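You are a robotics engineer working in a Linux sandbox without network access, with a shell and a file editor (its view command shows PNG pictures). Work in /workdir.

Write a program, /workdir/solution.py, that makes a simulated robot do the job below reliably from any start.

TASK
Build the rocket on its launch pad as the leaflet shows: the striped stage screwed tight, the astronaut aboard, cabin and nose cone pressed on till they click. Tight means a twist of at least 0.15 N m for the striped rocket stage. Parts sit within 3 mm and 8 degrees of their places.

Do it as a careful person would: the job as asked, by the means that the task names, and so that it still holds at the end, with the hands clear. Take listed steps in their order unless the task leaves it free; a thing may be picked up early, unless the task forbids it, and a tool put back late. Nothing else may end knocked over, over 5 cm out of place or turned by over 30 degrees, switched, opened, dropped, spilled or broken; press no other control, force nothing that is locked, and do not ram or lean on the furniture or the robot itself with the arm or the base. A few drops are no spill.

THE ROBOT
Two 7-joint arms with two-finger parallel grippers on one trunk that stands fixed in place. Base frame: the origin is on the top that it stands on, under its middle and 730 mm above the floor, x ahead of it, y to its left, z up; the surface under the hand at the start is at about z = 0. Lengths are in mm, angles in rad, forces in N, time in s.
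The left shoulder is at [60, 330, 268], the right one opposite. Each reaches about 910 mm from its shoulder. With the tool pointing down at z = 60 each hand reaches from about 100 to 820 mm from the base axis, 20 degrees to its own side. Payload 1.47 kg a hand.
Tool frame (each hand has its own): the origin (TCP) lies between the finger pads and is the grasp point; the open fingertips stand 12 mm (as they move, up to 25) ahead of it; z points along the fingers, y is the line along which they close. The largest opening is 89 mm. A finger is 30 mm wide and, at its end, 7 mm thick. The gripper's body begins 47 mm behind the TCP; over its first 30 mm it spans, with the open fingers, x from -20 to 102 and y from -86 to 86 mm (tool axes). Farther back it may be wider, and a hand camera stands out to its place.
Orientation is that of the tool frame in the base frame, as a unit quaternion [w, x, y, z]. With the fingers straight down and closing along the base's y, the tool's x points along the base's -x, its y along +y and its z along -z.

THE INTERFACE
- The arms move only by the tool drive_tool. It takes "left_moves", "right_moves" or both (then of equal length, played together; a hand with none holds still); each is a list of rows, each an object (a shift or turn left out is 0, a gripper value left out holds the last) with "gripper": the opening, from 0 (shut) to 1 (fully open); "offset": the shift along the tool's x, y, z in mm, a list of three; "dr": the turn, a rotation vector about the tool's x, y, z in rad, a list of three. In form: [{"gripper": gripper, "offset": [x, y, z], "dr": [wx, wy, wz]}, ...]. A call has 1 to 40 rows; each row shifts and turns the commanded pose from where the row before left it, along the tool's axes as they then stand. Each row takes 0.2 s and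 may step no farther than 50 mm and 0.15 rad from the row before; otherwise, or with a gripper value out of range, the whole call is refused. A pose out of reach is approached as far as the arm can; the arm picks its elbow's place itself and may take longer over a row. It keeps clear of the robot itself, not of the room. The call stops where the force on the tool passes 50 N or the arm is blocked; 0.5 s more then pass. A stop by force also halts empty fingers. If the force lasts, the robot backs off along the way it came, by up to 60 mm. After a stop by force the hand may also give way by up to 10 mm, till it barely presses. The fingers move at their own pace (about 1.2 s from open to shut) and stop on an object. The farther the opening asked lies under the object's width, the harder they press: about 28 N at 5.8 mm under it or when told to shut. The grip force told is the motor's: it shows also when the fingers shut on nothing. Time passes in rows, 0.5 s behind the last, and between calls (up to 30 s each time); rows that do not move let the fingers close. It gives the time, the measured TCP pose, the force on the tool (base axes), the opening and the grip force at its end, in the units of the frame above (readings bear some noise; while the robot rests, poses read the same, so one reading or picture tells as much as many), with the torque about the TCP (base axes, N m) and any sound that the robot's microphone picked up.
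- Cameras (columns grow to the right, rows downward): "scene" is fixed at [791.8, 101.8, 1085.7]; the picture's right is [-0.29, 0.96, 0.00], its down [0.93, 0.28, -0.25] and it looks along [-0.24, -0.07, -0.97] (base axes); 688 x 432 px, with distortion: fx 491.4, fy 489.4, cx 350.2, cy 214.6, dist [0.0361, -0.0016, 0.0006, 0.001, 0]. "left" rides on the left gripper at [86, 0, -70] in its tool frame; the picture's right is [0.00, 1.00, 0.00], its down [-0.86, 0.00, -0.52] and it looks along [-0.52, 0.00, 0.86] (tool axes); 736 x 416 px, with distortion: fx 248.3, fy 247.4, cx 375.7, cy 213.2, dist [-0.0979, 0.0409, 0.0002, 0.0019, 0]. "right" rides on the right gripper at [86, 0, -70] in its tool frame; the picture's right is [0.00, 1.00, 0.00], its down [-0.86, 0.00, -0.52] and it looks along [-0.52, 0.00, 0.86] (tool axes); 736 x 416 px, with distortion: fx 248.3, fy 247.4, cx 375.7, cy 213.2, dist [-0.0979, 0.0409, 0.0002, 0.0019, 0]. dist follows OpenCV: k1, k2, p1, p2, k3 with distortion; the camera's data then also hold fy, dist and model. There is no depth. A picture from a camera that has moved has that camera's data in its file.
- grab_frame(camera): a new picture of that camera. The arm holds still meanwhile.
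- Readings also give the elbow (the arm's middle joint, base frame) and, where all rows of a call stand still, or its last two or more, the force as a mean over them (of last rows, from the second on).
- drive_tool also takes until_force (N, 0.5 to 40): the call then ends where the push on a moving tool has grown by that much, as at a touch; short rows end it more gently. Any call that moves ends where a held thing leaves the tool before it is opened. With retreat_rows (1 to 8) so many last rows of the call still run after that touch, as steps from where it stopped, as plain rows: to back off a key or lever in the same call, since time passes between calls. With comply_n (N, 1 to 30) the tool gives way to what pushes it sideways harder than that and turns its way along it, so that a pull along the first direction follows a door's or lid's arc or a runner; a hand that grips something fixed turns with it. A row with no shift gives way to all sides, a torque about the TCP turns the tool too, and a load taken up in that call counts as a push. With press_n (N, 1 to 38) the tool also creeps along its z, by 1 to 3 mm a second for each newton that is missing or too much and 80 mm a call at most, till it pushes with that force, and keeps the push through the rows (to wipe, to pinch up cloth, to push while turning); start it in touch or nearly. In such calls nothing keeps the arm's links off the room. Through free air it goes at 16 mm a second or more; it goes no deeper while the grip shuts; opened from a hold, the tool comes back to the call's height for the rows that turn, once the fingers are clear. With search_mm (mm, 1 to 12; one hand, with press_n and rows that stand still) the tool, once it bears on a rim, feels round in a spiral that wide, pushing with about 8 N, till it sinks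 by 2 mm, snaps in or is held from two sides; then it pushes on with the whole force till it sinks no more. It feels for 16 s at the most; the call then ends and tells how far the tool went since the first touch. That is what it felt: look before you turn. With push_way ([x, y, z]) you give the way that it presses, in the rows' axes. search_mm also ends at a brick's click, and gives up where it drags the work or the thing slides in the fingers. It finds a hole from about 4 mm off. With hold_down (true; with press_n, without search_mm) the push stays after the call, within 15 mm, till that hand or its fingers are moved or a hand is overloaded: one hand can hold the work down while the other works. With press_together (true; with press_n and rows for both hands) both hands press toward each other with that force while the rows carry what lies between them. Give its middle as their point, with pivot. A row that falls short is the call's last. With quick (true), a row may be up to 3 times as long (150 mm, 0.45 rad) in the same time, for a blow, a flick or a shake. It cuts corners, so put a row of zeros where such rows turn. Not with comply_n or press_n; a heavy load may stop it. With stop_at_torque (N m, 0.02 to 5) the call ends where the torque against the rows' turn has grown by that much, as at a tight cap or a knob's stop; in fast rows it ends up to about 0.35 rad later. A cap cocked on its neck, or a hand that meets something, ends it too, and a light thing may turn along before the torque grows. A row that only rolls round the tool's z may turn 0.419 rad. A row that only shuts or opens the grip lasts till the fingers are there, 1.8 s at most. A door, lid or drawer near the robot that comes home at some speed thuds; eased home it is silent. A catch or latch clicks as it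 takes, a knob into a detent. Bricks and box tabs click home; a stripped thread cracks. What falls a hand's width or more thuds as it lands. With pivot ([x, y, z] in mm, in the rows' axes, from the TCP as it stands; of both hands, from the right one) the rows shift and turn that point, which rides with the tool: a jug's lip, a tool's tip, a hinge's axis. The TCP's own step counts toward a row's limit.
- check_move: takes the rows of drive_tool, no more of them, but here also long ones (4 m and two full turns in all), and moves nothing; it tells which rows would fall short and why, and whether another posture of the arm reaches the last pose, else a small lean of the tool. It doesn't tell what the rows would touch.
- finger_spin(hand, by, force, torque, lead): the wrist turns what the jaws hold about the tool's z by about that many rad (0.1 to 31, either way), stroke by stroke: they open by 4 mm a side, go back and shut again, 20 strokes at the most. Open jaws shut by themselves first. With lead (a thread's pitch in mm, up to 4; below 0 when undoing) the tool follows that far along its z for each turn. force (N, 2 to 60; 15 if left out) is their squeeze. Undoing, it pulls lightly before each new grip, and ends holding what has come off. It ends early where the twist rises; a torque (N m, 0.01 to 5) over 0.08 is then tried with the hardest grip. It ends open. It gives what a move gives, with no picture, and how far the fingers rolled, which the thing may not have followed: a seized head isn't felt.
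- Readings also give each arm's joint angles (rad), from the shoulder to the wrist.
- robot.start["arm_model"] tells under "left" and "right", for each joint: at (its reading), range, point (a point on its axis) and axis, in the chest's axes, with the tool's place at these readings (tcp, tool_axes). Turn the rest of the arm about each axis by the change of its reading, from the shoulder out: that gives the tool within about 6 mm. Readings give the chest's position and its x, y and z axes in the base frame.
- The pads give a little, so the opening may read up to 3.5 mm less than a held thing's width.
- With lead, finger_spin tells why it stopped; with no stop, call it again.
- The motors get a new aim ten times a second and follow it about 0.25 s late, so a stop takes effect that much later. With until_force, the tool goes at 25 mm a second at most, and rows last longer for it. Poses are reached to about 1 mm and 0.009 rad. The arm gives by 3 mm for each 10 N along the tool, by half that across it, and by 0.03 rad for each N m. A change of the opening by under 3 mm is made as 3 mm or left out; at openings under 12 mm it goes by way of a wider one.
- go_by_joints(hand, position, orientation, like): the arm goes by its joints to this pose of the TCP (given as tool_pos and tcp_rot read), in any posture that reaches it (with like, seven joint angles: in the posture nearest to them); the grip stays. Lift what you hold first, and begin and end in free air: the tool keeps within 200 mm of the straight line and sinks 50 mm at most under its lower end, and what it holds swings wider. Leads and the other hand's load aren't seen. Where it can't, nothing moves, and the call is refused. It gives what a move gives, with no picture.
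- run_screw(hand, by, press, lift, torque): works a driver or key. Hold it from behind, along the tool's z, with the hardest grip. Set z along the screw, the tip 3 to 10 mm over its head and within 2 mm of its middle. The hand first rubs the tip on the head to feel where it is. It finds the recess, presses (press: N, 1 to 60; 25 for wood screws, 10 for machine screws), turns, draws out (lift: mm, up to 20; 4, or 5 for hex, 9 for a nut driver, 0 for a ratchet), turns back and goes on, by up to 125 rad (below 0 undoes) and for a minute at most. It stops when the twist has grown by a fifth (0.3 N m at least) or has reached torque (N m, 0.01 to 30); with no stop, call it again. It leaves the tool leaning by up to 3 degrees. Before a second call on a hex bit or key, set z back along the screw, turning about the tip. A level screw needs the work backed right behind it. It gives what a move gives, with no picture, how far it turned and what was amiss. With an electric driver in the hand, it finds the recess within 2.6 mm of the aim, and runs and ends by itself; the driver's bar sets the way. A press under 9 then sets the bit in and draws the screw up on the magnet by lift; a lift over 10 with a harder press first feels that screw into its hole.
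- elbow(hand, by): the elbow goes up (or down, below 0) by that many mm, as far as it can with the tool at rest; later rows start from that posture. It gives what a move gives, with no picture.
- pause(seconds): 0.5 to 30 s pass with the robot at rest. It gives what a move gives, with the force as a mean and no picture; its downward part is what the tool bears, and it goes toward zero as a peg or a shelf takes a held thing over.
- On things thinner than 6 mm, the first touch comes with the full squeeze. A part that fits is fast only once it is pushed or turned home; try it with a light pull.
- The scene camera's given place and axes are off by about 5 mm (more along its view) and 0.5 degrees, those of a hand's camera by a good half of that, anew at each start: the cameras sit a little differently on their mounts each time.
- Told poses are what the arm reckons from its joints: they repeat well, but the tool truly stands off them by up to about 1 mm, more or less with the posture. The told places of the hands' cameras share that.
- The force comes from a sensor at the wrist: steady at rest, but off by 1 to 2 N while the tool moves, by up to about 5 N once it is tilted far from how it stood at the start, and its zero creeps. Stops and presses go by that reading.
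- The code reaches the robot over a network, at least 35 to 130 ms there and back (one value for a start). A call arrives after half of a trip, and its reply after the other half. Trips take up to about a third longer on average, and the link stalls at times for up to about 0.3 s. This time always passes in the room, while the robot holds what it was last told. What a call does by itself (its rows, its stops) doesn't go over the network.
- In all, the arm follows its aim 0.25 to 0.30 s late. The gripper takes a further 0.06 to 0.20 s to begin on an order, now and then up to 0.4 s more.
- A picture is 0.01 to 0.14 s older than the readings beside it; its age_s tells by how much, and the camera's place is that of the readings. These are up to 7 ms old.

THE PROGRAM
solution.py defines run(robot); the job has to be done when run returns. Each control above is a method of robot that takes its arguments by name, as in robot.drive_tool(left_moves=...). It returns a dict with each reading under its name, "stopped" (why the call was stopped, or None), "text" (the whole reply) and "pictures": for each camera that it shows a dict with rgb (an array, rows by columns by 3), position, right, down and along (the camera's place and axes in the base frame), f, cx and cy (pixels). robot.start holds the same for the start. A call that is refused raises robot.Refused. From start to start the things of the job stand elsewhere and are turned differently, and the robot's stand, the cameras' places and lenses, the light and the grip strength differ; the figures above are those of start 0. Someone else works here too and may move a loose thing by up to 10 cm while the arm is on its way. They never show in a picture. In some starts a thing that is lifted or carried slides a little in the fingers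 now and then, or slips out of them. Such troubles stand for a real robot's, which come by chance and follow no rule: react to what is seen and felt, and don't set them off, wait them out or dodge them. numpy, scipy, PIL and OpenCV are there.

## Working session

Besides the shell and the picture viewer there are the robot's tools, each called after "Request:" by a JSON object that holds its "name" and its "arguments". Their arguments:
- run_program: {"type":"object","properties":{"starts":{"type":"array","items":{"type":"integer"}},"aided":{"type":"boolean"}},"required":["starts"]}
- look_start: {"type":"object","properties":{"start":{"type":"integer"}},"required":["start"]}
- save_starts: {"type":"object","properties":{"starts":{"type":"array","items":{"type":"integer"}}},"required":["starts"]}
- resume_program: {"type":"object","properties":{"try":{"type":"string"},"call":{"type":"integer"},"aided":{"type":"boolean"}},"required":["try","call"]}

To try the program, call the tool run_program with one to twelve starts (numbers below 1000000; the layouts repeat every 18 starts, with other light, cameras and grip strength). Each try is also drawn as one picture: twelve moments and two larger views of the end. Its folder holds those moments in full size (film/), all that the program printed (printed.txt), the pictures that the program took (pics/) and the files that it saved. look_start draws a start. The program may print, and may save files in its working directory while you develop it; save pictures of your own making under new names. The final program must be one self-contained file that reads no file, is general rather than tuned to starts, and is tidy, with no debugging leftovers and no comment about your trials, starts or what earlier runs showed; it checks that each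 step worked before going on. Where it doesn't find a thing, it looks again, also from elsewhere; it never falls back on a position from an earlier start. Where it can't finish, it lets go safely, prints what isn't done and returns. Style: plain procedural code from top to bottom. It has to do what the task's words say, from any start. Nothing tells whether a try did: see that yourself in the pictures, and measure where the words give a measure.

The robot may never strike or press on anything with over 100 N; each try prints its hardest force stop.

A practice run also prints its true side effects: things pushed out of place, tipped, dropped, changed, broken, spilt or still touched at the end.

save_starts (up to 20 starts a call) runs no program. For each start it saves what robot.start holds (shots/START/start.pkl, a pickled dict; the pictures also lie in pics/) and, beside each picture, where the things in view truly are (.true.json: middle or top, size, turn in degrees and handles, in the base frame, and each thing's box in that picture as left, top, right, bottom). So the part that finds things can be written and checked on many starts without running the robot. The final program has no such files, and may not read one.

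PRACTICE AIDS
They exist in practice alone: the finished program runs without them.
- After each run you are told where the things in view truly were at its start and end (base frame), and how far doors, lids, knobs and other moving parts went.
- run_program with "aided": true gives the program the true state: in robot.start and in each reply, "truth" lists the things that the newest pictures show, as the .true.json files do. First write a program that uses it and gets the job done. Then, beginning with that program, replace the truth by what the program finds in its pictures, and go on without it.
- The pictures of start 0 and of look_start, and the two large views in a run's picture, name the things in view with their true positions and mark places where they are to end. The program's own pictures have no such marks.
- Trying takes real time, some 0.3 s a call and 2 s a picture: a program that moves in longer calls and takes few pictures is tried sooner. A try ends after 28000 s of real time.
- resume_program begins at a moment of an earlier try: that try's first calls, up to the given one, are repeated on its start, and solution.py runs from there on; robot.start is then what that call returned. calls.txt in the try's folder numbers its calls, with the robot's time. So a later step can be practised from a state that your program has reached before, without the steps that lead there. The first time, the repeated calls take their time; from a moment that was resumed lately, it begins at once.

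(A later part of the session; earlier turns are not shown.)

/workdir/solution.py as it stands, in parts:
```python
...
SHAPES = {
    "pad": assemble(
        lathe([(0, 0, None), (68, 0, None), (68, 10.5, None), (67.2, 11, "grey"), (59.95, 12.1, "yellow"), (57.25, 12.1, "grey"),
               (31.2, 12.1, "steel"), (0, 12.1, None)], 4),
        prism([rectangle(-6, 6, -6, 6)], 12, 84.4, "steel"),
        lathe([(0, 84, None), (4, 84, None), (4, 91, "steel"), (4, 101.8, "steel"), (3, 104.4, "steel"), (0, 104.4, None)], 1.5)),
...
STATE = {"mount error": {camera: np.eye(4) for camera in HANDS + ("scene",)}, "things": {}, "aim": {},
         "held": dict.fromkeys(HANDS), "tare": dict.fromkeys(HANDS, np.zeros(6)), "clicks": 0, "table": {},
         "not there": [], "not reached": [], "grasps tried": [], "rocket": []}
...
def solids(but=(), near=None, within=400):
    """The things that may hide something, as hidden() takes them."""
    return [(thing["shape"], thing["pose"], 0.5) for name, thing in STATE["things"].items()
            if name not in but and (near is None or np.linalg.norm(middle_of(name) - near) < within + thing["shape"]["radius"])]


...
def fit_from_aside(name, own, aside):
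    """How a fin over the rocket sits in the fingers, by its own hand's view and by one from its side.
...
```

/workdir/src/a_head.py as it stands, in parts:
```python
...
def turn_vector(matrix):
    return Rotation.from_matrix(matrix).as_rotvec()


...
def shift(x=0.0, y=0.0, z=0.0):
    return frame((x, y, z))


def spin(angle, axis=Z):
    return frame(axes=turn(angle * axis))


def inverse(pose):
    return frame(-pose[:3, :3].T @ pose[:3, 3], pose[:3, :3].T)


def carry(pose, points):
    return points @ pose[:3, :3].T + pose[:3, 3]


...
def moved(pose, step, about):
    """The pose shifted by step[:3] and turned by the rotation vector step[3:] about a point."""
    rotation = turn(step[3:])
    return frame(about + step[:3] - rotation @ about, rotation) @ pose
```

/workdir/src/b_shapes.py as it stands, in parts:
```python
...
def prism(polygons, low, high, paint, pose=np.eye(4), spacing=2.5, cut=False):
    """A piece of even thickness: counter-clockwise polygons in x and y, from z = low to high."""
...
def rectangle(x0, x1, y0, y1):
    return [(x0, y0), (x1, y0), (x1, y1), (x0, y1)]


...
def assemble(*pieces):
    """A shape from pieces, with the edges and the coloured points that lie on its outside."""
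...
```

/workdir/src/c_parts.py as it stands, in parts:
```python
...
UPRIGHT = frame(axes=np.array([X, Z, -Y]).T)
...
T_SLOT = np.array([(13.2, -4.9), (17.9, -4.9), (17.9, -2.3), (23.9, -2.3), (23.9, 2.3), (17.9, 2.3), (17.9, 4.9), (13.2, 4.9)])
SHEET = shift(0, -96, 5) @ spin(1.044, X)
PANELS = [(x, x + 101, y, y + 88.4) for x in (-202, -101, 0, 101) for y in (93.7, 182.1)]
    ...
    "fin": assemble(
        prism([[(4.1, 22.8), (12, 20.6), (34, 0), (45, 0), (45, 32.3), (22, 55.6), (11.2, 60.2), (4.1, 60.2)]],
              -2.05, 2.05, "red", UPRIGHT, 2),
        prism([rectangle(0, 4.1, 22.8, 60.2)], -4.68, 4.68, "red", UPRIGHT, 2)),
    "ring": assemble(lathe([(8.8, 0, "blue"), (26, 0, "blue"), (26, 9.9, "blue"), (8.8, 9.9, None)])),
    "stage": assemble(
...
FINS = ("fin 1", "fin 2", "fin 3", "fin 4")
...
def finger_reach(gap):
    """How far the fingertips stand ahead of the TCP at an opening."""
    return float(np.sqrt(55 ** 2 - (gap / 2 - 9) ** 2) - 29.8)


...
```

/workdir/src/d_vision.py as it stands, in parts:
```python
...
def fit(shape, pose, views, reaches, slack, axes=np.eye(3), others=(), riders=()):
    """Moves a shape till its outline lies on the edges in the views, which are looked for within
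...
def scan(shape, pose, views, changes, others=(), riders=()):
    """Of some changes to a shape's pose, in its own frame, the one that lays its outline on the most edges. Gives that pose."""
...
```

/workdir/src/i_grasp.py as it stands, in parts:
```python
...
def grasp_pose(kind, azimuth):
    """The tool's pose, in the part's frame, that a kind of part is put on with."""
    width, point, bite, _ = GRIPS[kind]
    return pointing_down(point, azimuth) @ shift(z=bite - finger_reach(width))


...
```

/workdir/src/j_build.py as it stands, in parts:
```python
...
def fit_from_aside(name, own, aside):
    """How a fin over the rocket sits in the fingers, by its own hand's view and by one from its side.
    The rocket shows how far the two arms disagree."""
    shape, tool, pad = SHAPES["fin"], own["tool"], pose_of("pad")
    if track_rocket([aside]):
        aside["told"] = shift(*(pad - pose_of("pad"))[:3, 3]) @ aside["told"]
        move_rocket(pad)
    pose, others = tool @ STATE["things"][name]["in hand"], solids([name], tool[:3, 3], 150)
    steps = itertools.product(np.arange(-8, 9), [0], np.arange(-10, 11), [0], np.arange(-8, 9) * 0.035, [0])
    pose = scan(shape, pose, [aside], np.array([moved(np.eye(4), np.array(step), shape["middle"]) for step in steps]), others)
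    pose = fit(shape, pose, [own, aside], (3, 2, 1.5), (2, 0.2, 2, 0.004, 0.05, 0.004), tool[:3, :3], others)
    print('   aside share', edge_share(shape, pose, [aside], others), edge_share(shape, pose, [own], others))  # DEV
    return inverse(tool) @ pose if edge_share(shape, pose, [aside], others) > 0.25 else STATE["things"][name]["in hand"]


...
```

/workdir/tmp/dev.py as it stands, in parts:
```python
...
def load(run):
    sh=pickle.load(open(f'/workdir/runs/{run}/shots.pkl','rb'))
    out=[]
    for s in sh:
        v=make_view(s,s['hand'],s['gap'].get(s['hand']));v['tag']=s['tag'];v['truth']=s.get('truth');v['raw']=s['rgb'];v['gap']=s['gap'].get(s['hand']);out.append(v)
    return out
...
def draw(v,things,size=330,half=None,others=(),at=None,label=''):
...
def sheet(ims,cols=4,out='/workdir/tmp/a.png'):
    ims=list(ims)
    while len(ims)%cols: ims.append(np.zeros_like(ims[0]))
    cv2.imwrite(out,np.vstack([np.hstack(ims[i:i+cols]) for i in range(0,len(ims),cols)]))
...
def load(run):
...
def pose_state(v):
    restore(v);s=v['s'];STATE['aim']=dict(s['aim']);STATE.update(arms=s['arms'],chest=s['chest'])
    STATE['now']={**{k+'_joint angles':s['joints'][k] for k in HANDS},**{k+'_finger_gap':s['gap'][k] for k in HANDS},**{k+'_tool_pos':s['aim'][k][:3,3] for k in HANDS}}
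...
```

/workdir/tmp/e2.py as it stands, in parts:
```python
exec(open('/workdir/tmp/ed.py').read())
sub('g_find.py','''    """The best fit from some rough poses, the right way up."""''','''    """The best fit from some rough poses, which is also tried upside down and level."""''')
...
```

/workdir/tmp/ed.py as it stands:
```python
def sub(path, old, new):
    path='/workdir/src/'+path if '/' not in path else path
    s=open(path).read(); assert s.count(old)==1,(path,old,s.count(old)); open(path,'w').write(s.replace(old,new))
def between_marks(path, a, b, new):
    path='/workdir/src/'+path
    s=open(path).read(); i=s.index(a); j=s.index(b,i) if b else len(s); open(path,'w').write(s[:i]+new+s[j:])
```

```bash
cd /workdir; export OMP_NUM_THREADS=1; cp old/final_041.py solution.py; grep "aside\|ERR\|   left\|in hand \[\|track" runs/045_start303/log.txt | cut -c1-120 | head -70; cat > tmp/t104.py <<'E'
exec(open('/workdir/tmp/dev.py').read())
sh=load(sys.argv[1]);ims=[]
for i,v in enumerate(sh):
    if v['tag'].startswith('look_from_aside') and not v['s']['held'][v['camera']]:
        own=sh[i-1];pose_state(v);name=STATE['held'][own['camera']];before=own['tool']@STATE['things'][name]['in hand']
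        ih=fit_from_aside(name,own,v);p=own['tool']@ih
        oth=solids([name],p[:3,3],150)
        ims+=[draw(v,[(SHAPES['fin'],before)],400,50,oth,label=f'{i} {name} before'),draw(v,[(SHAPES['fin'],p)],400,50,oth,label='after')]
sheet(ims,4)
E
python3 tmp/t104.py 045_start303
```

```text
   in hand [ 1.68 -0.06  1.19] deg [-0.09 -4.24  0.  ]
   in hand [-0.04 -0.02 -0.02] deg [-0.03 -0.01  0.01]
   track [0.53 0.53 0.53] [-0.16  1.13  0.24] yaw 0.2
ERR fin 1 rib foot [-0.01 -0.01  3.04] deg [ 0.12  0.33 -0.02]
   track [0.61 0.6  0.59] [ 0.86 -2.11 -0.07] yaw -0.0
   aside share 0.4109156825968424 0.3824346854142715
   in hand [-0.02 -0.01 -0.02] deg [-0.03  0.01  0.04]
   track [0.59 0.58 0.58] [-0.26 -0.12  0.04] yaw 0.1
ERR fin 1 rib foot [-0.98  0.12  1.51] deg [ 0.15 -4.06 -0.11]
   left 28.7 [ 0.74 -0.2 ] [ 1.6  -2.5   0.    0.01  0.03 -0.01]
   left 25.6 [ 1.14 -0.3 ] [ 0.9  -1.5   0.7  -0.01  0.01 -0.02]
   left 25.4 [ 1.14 -0.3 ] [ 0.8  -0.8   1.    0.01  0.04 -0.03]
   track [0.61 0.6  0.59] [ 1.01 -1.11 -0.06] yaw 0.3
   aside share 0.44850577944312875 0.3544222048470649
   in hand [-1.17 -0.08 -1.93] deg [ 0.02 -4.23  0.  ]
   track [0.57 0.57 0.56] [0.15 0.77 0.14] yaw 0.7
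ERR fin 1 rib foot [0.51 0.07 2.37] deg [ 0.16 -6.23 -0.19]
   left 31.3 [0.17 0.23] [ 0.4   0.6   0.3  -0.05  0.11 -0.02]
   left 31.2 [0.37 0.43] [ 0.3   0.9   0.8  -0.07  0.12 -0.02]
   track [0.61 0.6  0.59] [ 0.63 -2.1  -0.12] yaw 0.2
   aside share 0.43766493470930035 0.3974056783613928
   in hand [-2.49 -0.01  0.92] deg [ 0.24 -1.72 -0.01]
   track [0.66 0.65 0.63] [ 0.22  0.15 -0.18] yaw 0.4
ERR fin 1 rib foot [ 2.51  0.01 -3.76] deg [-0.07 -7.96 -0.21]
   left 35.5 [-0.5   0.22] [ 0.1  -0.2   0.1   0.04  0.01  0.  ]
   left 27.0 [-0.3   0.82] [-0.3  -0.1   0.1   0.04 -0.02  0.01]
   left 26.7 [-0.4   0.92] [-0.3  -0.2   0.4   0.04  0.03 -0.03]
   track [0.63 0.62 0.61] [ 0.63 -1.35 -0.06] yaw 0.2
   aside share 0.587731971992215 0.6032324334914769
   in hand [0.57 0.01 6.74] deg [ 0.03 -1.27  0.03]
   in hand [-0.02 -0.02 -0.02] deg [-0.1   0.02  0.01]
   in hand [-0.02 -0.03 -0.02] deg [-0.05  0.01 -0.  ]
   track [0.59 0.58 0.57] [ 0.2  -0.1   0.23] yaw 0.0
ERR fin 1 rib foot [-0.39  0.03  6.23] deg [ 0.15  4.61 -0.01]
   left -0.7 [0.34 0.12] [ 0.   -0.3   0.8   0.03  0.01  0.01]
   track [0.58 0.57 0.56] [ 0.01 -0.01 -0.11] yaw -0.5
   in hand [-0.01 -0.03 -0.  ] deg [-0.03 -0.   -0.04]
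   in hand [ 0.    0.02 -0.01] deg [-0.01  0.   -0.  ]
   track [0.63 0.62 0.59] [ 0.06 -0.28 -0.19] yaw -0.3
ERR fin 2 rib foot [-0.34 -0.03  7.17] deg [-0.04  4.58  0.04]
   track [0.65 0.64 0.63] [ 0.87 -1.4  -0.08] yaw 0.0
   aside share 0.6335466267934975 0.5872934452732256
   in hand [ 0.01 -0.13 -0.01] deg [-0.03  0.   -0.04]
   track [0.64 0.63 0.62] [ 0.11  0.15 -0.11] yaw 0.0
ERR fin 2 rib foot [-0.37  0.05  1.32] deg [-0.05  0.24  0.09]
   left 0.5 [ 0.27 -0.31] [-0.4   0.4   0.6  -0.02 -0.04 -0.01]
   track [0.63 0.62 0.61] [-0.02 -0.56 -0.15] yaw 0.3
   in hand [-1.94 -0.06  0.4 ] deg [-0.25  4.99  0.01]
   in hand [0.3  0.05 2.9 ] deg [ 0.04 -0.77  0.01]
   track [0.55 0.54 0.54] [0.14 0.02 0.89] yaw 0.1
ERR fin 3 rib foot [ 0.49  0.11 -0.91] deg [ 0.21 -1.51 -0.01]
   track [0.6  0.59 0.59] [ 1.32 -1.34 -0.72] yaw 0.1
   aside share 0.6103758160169039 0.6380192556768917
   in hand [-0.02  0.   -0.03] deg [ 0.01 -0.01 -0.  ]
   track [0.57 0.56 0.55] [ 0.18 -0.14  0.33] yaw 0.0
ERR fin 3 rib foot [ 0.68  0.11 -1.26] deg [ 0.21 -1.04  0.01]
   left -0.5 [-0.39 -0.37] [ 0.   -0.   -0.    0.01 -0.02  0.  ]
   track [0.57 0.57 0.55] [-0.71  0.11 -0.37] yaw -1.5
   in hand [ 0.   -0.21 -0.  ] deg [ 0.16  0.   -0.11]
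   in hand [ 0.01  0.05 -0.01] deg [-0.12  0.    0.05]
   track [0.62 0.61 0.6 ] [ 0.26 -0.27 -0.42] yaw -0.1
ERR fin 4 rib foot [0.5  0.16 2.12] deg [ 0.04 -4.02  0.06]
   track [0.64 0.63 0.62] [ 1.18 -1.13 -0.46] yaw 0.1
   aside share 0.6176153352626875 0.5361232808051434
   in hand [ 0.01  0.05 -0.03] deg [-0.01 -0.    0.02]
   track [0.62 0.61 0.6 ] [-0.22  0.28 -0.2 ] yaw -0.0
ERR fin 4 rib foot [0.25 0.08 0.01] deg [-0.09  0.13 -0.02]
   left -0.3 [ 0.76 -0.11] [ 0.2  -0.1   1.2   0.02 -0.02 -0.01]
   track [0.58 0.57 0.56] [ 0.18  0.1  -0.1 ] yaw 1.0
   track [0.61 0.6  0.59] [ 0.86 -2.11 -0.07] yaw -0.0
   aside share 0.4134082275713275 0.38407484910917095
   track [0.61 0.6  0.59] [ 1.01 -1.11 -0.06] yaw 0.3
   aside share 0.41792041253945017 0.34671263781745043
   track [0.61 0.6  0.59] [ 0.63 -2.1  -0.12] yaw 0.2
   aside share 0.43592888927775325 0.40122886142820396
   track [0.63 0.62 0.61] [ 0.63 -1.35 -0.06] yaw 0.2
   aside share 0.5960332077136123 0.6089112063223279
   track [0.65 0.64 0.63] [ 0.87 -1.4  -0.08] yaw 0.0
   aside share 0.597444911374301 0.5892263755822132
   track [0.6  0.59 0.59] [ 1.32 -1.34 -0.72] yaw 0.1
   aside share 0.6054625427097121 0.638224452303035
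   track [0.64 0.63 0.62] [ 1.18 -1.13 -0.46] yaw 0.1
   aside share 0.5933954443701177 0.5447671315368436
```

View /workdir/tmp/a.png

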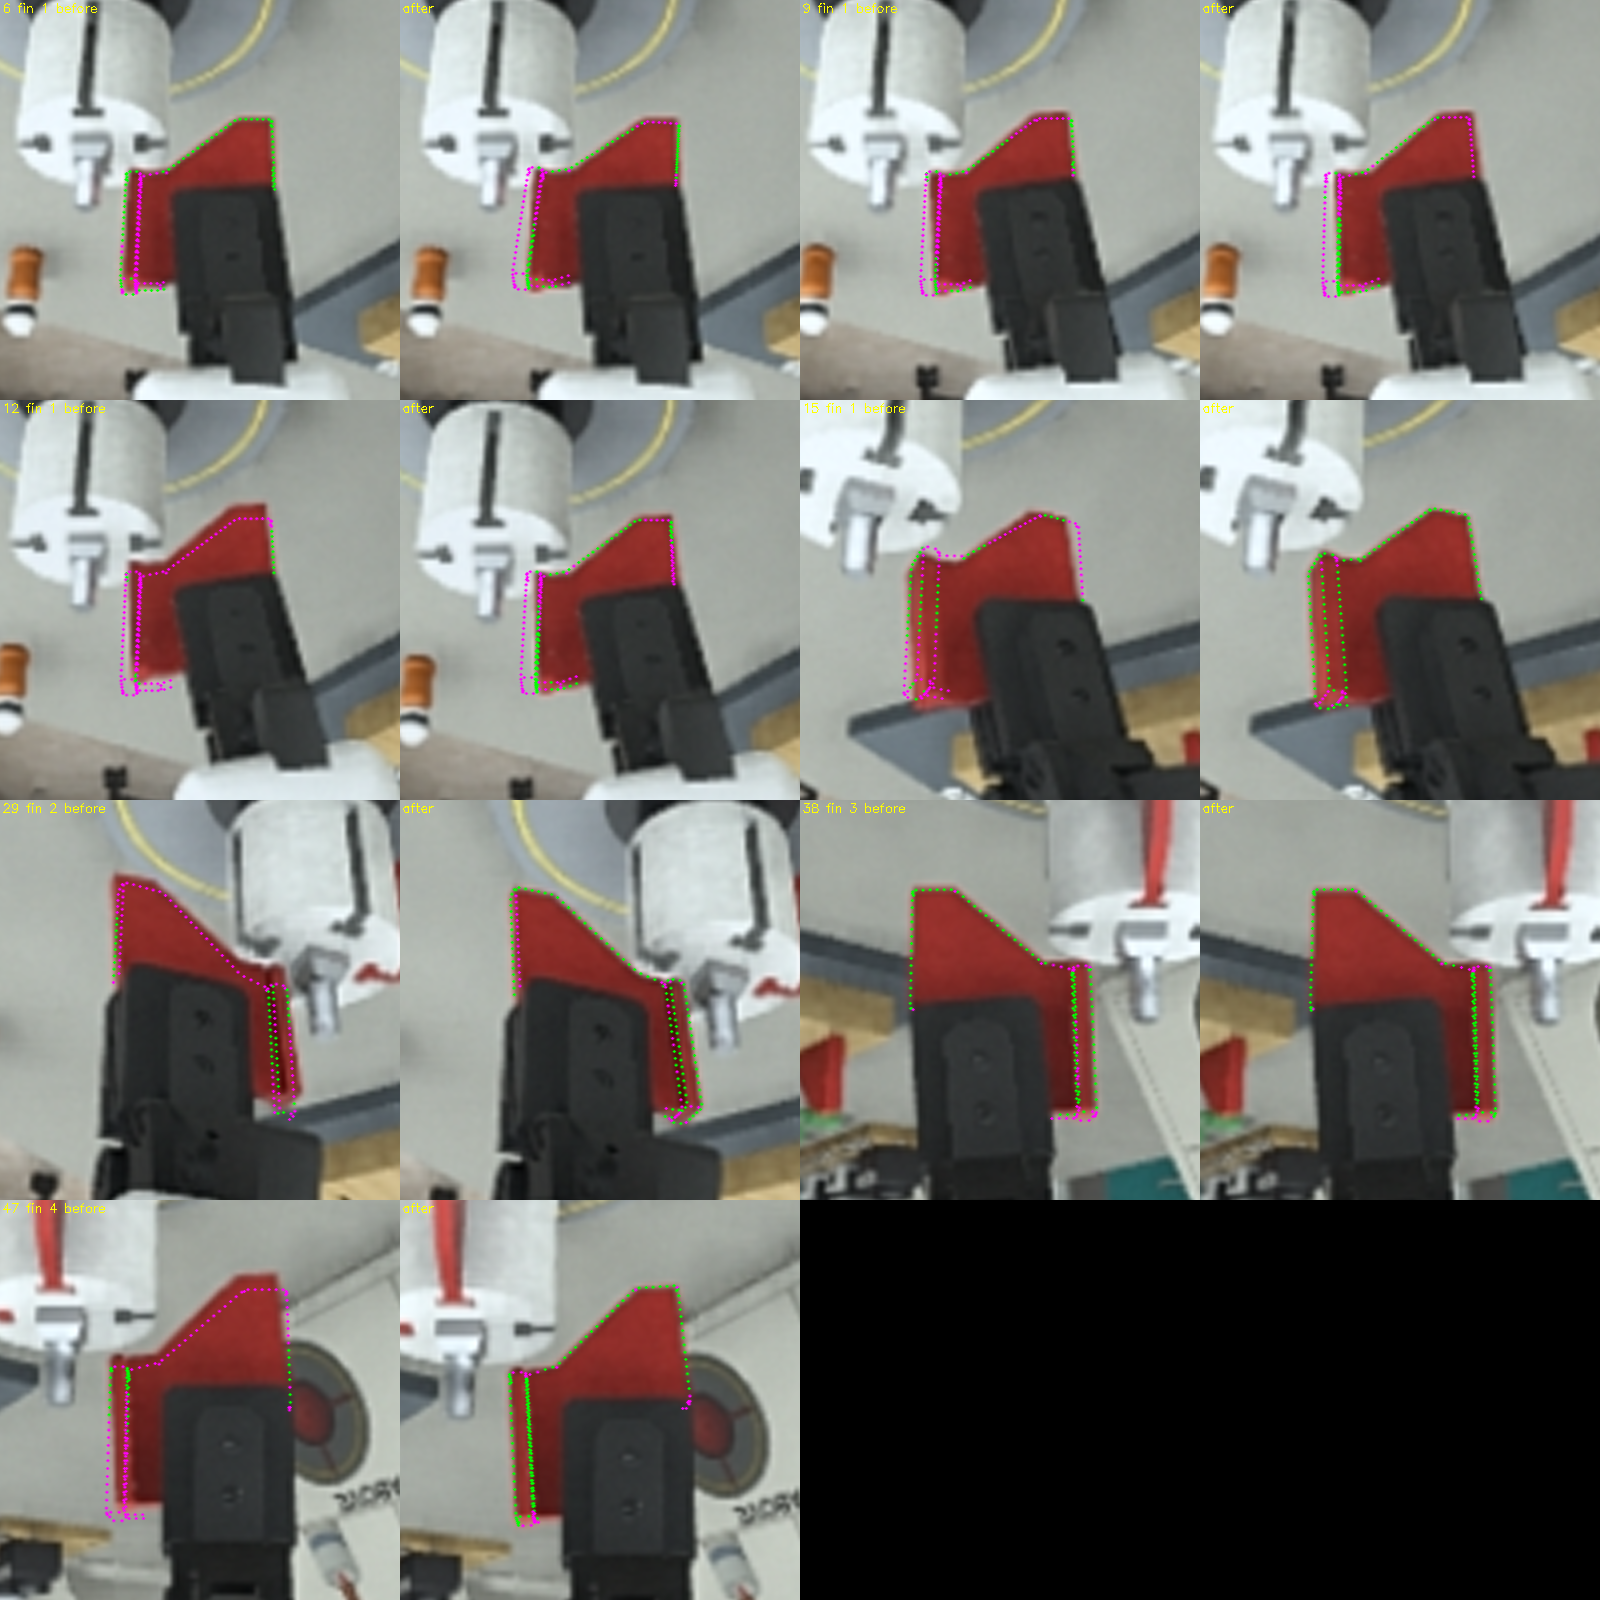

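```bash
cd /workdir; export OMP_NUM_THREADS=1; python3 - <<'E'
exec(open('/workdir/tmp/ed.py').read())
sub('c_parts.py','''        prism([[(4.1, 22.8), (12, 20.6), (34, 0), (45, 0), (45, 32.3), (22, 55.6), (11.2, 60.2), (4.1, 60.2)]],
              -2.05, 2.05, "red", UPRIGHT, 2),
        prism([rectangle(0, 4.1, 22.8, 60.2)], -4.68, 4.68, "red", UPRIGHT, 2)),
''','''        prism([BLADE], -2.05, 2.05, "red", UPRIGHT, 2),
        prism([rectangle(0, 4.1, 22.8, 60.2)], -4.68, 4.68, "red", UPRIGHT, 2)),
    "fin's outline": assemble(prism([[(0, 22.8), *BLADE, (0, 60.2)]], -0.7, 0.7, "red", UPRIGHT, 2)),
''')
sub('c_parts.py','''SHEET = shift(''','''BLADE = [(4.1, 22.8), (12, 20.6), (34, 0), (45, 0), (45, 32.3), (22, 55.6), (11.2, 60.2), (4.1, 60.2)]
SHEET = shift(''')
sub('j_build.py','''    pose = scan(shape, pose, [aside], np.array([moved(np.eye(4), np.array(step), shape["middle"]) for step in steps]), others)
    pose = fit(shape, pose, [own, aside], (3, 2, 1.5), (2, 0.2, 2, 0.004, 0.05, 0.004), tool[:3, :3], others)
''','''    changes = np.array([moved(np.eye(4), np.array(step), shape["middle"]) for step in steps])
    pose = scan(SHAPES["fin's outline"], pose, [aside], changes, others)
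    pose = fit(shape, pose, [own, aside], (2, 2, 1.5), (2, 0.2, 2, 0.004, 0.05, 0.004), tool[:3, :3], others)
''')
E
cat > tmp/t104.py <<'E'
exec(open('/workdir/tmp/dev.py').read())
SK=dict(zip(FINS, eval(sys.argv[2]) if len(sys.argv)>2 else [(4, 0.08, 0), (5, -0.08, np.pi), (3, -0.1, 0), (4, 0.07, np.pi)]))
sh=load(sys.argv[1]);ims=[];rng=np.random.default_rng(0)
for i,v in enumerate(sh):
    if v['tag'].startswith('look_from_aside') and not v['s']['held'][v['camera']]:
        own=sh[i-1];told=v['told'].copy()
        for trial in range(4):
            pose_state(v);name=STATE['held'][own['camera']];v['told']=told.copy();th=STATE['things'][name]
            if trial: th['in hand']=th['in hand']@moved(np.eye(4),rng.uniform(-1,1,6)*[3,0,4,0,.1,0],SHAPES['fin']['middle'])
            t=time.time();ih=fit_from_aside(name,own,v);p=own['tool']@ih
            d,s,az=SK[name];real=inverse(grasp_pose('fin',0 if ih[0,0]<0 else np.pi)@shift(z=finger_reach(4)-5)@spin(s,Y)@shift(z=5-finger_reach(4)-d))
            e=inverse(real)@ih;print('ERR',i,name,carry(e,np.array([2,0,22.8]))-[2,0,22.8],np.degrees(turn_vector(e[:3,:3])),round(time.time()-t,1))
        ims+=[draw(v,[(SHAPES['fin'],p)],400,50,solids([name],p[:3,3],150),label=f'{i} {name}')]
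sheet(ims,4)
E
python3 tmp/t104.py 045_start303 | grep ERR
```

```text
ERR 6 fin 1 [ 0.48 -0.    2.32] [ 0.1   0.44 -0.06] 0.8
ERR 6 fin 1 [ 0.49 -0.01  2.3 ] [ 0.1   0.47 -0.06] 0.8
ERR 6 fin 1 [ 0.48 -0.    2.33] [ 0.1   0.46 -0.06] 0.8
ERR 6 fin 1 [ 0.49 -0.    2.31] [ 0.1   0.44 -0.06] 0.8
ERR 9 fin 1 [-0.26  0.04  1.87] [ 0.15  0.34 -0.12] 0.7
ERR 9 fin 1 [-0.25  0.04  1.83] [ 0.15  0.32 -0.12] 0.8
ERR 9 fin 1 [-0.36  0.05  2.68] [ 0.19  0.99 -0.08] 0.7
ERR 9 fin 1 [-0.23  0.04  1.76] [ 0.15  0.25 -0.12] 0.7
ERR 12 fin 1 [ 1.16  0.02 -1.08] [ 0.11 -2.18 -0.2 ] 0.8
ERR 12 fin 1 [ 1.27  0.01 -1.35] [ 0.09 -2.39 -0.21] 0.8
ERR 12 fin 1 [ 1.22  0.01 -1.23] [ 0.1  -2.25 -0.2 ] 0.8
ERR 12 fin 1 [ 1.23  0.01 -1.26] [ 0.09 -2.27 -0.21] 0.8
ERR 15 fin 1 [ 1.07 -0.04 -1.2 ] [-0.04 -2.35 -0.23] 0.8
ERR 15 fin 1 [ 1.05 -0.05 -1.03] [-0.04 -2.11 -0.21] 0.8
ERR 15 fin 1 [ 1.09 -0.06 -1.11] [-0.04 -2.17 -0.21] 0.8
ERR 15 fin 1 [ 1.04 -0.05 -1.01] [-0.03 -2.09 -0.21] 0.8
ERR 29 fin 2 [-0.36 -0.01  1.07] [-0.01 -0.03  0.04] 0.9
ERR 29 fin 2 [-0.42 -0.02  0.94] [-0.02 -0.35  0.05] 0.8
ERR 29 fin 2 [-0.3  -0.01  1.01] [-0.01 -0.08  0.05] 0.9
ERR 29 fin 2 [-0.36 -0.01  1.01] [-0.01 -0.11  0.04] 0.8
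ERR 38 fin 3 [ 0.7   0.11 -1.35] [ 0.22 -1.1   0.01] 0.9
ERR 38 fin 3 [ 0.69  0.11 -1.32] [ 0.23 -1.09  0.01] 0.9
ERR 38 fin 3 [ 0.7   0.12 -1.34] [ 0.23 -1.09  0.01] 0.9
ERR 38 fin 3 [ 0.7   0.12 -1.35] [ 0.22 -1.12  0.01] 0.9
ERR 47 fin 4 [ 0.26  0.12 -0.  ] [-0.07  0.15  0.  ] 1.0
ERR 47 fin 4 [ 0.26  0.12 -0.  ] [-0.07  0.12  0.  ] 1.0
ERR 47 fin 4 [0.26 0.12 0.02] [-0.07  0.15  0.  ] 1.0
ERR 47 fin 4 [0.25 0.12 0.03] [-0.07  0.16  0.  ] 1.0
```

```bash
cd /workdir; ls; ls src old tmp | head -150; diff -q solution.py old/final_041.py; wc -l solution.py src/*; cat build.sh
```

```text
__pycache__
build.sh
ckpt
old
pics
runs
shots
solution.py
src
start0
tmp
old:
final_033.py
final_041.py
sol_022.py
sol_024.py
sol_025.py
sol_029.py
sol_032.py
src_0100
src_0830
src_1840
src_2200
src_2400
src_a
src_b
x

src:
a_head.py
b_shapes.py
c_parts.py
d_vision.py
e_arms.py
f_look.py
g_find.py
h_locate.py
i_grasp.py
j_build.py
m_main.py
z_dev.py

tmp:
a.png
all15.sh
all27.sh
alt
astro.py
b.png
b1.png
b2.png
b3.png
base87.txt
both.sh
c_parts.bak
cache_18.pkl
cache_19.pkl
cache_20.pkl
cache_21.pkl
cache_22.pkl
cache_23.pkl
cache_24.pkl
cache_25.pkl
cache_26.pkl
cache_27.pkl
cache_28.pkl
cache_29.pkl
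cache_30.pkl
cache_31.pkl
cache_32.pkl
cache_33.pkl
cache_34.pkl
cache_35.pkl
cal0.pkl
cal_018_start19.pkl
cal_018_start21.pkl
collect.py
core0.py
dev.py
drop.py
e1.py
e2.py
ed.py
f.sh
free.npy
g_find.bak
kin.py
lag.py
lay.py
layouts.pkl
lint.py
m0.png
m1.png
m2.png
mksurvey.py
mont.py
new87.txt
nose.py
o1.txt
o2.txt
p1.py
skew.py
stand.py
stop.py
strip.py
sum.sh
sv
svs
t1.py
t10.py
t100.py
t101.py
t102.py
t103.py
t104.py
t11.py
t12.py
t13.py
t14.py
t15.py
t16.py
t17.py
t18.py
t19.py
t2.py
t20.py
t21.py
t22.py
t23.py
t24.py
t25.py
t26.py
t27.py
t28.py
t29.py
t3.py
t30.py
t31.py
t32.py
t33.py
t34.py
t35.py
t36.py
t37.py
t38.py
t39.py
t4.py
t40.py
t41.py
t42.py
t43.py
t44.py
t45.py
t46.py
t47.py
t48.py
t49.py
t5.py
t50.py
t51.py
t52.py
  2119 solution.py
    85 src/a_head.py
   169 src/b_shapes.py
    94 src/c_parts.py
   127 src/d_vision.py
   333 src/e_arms.py
   117 src/f_look.py
   376 src/g_find.py
   199 src/h_locate.py
   313 src/i_grasp.py
   310 src/j_build.py
    54 src/m_main.py
   119 src/z_dev.py
  4415 total
#!/bin/bash
# build.sh [patch file]  -> solution.py (dev) ; "build.sh final" leaves the dev wrapper and "# DEV" lines out
cd /workdir
if [ "$1" = final ]; then cat src/[a-m]_*.py | grep -v '# DEV$' > solution.py
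else cat src/[a-m]_*.py src/z_dev.py $1 > solution.py; fi
python3 -m py_compile solution.py && wc -l solution.py
```

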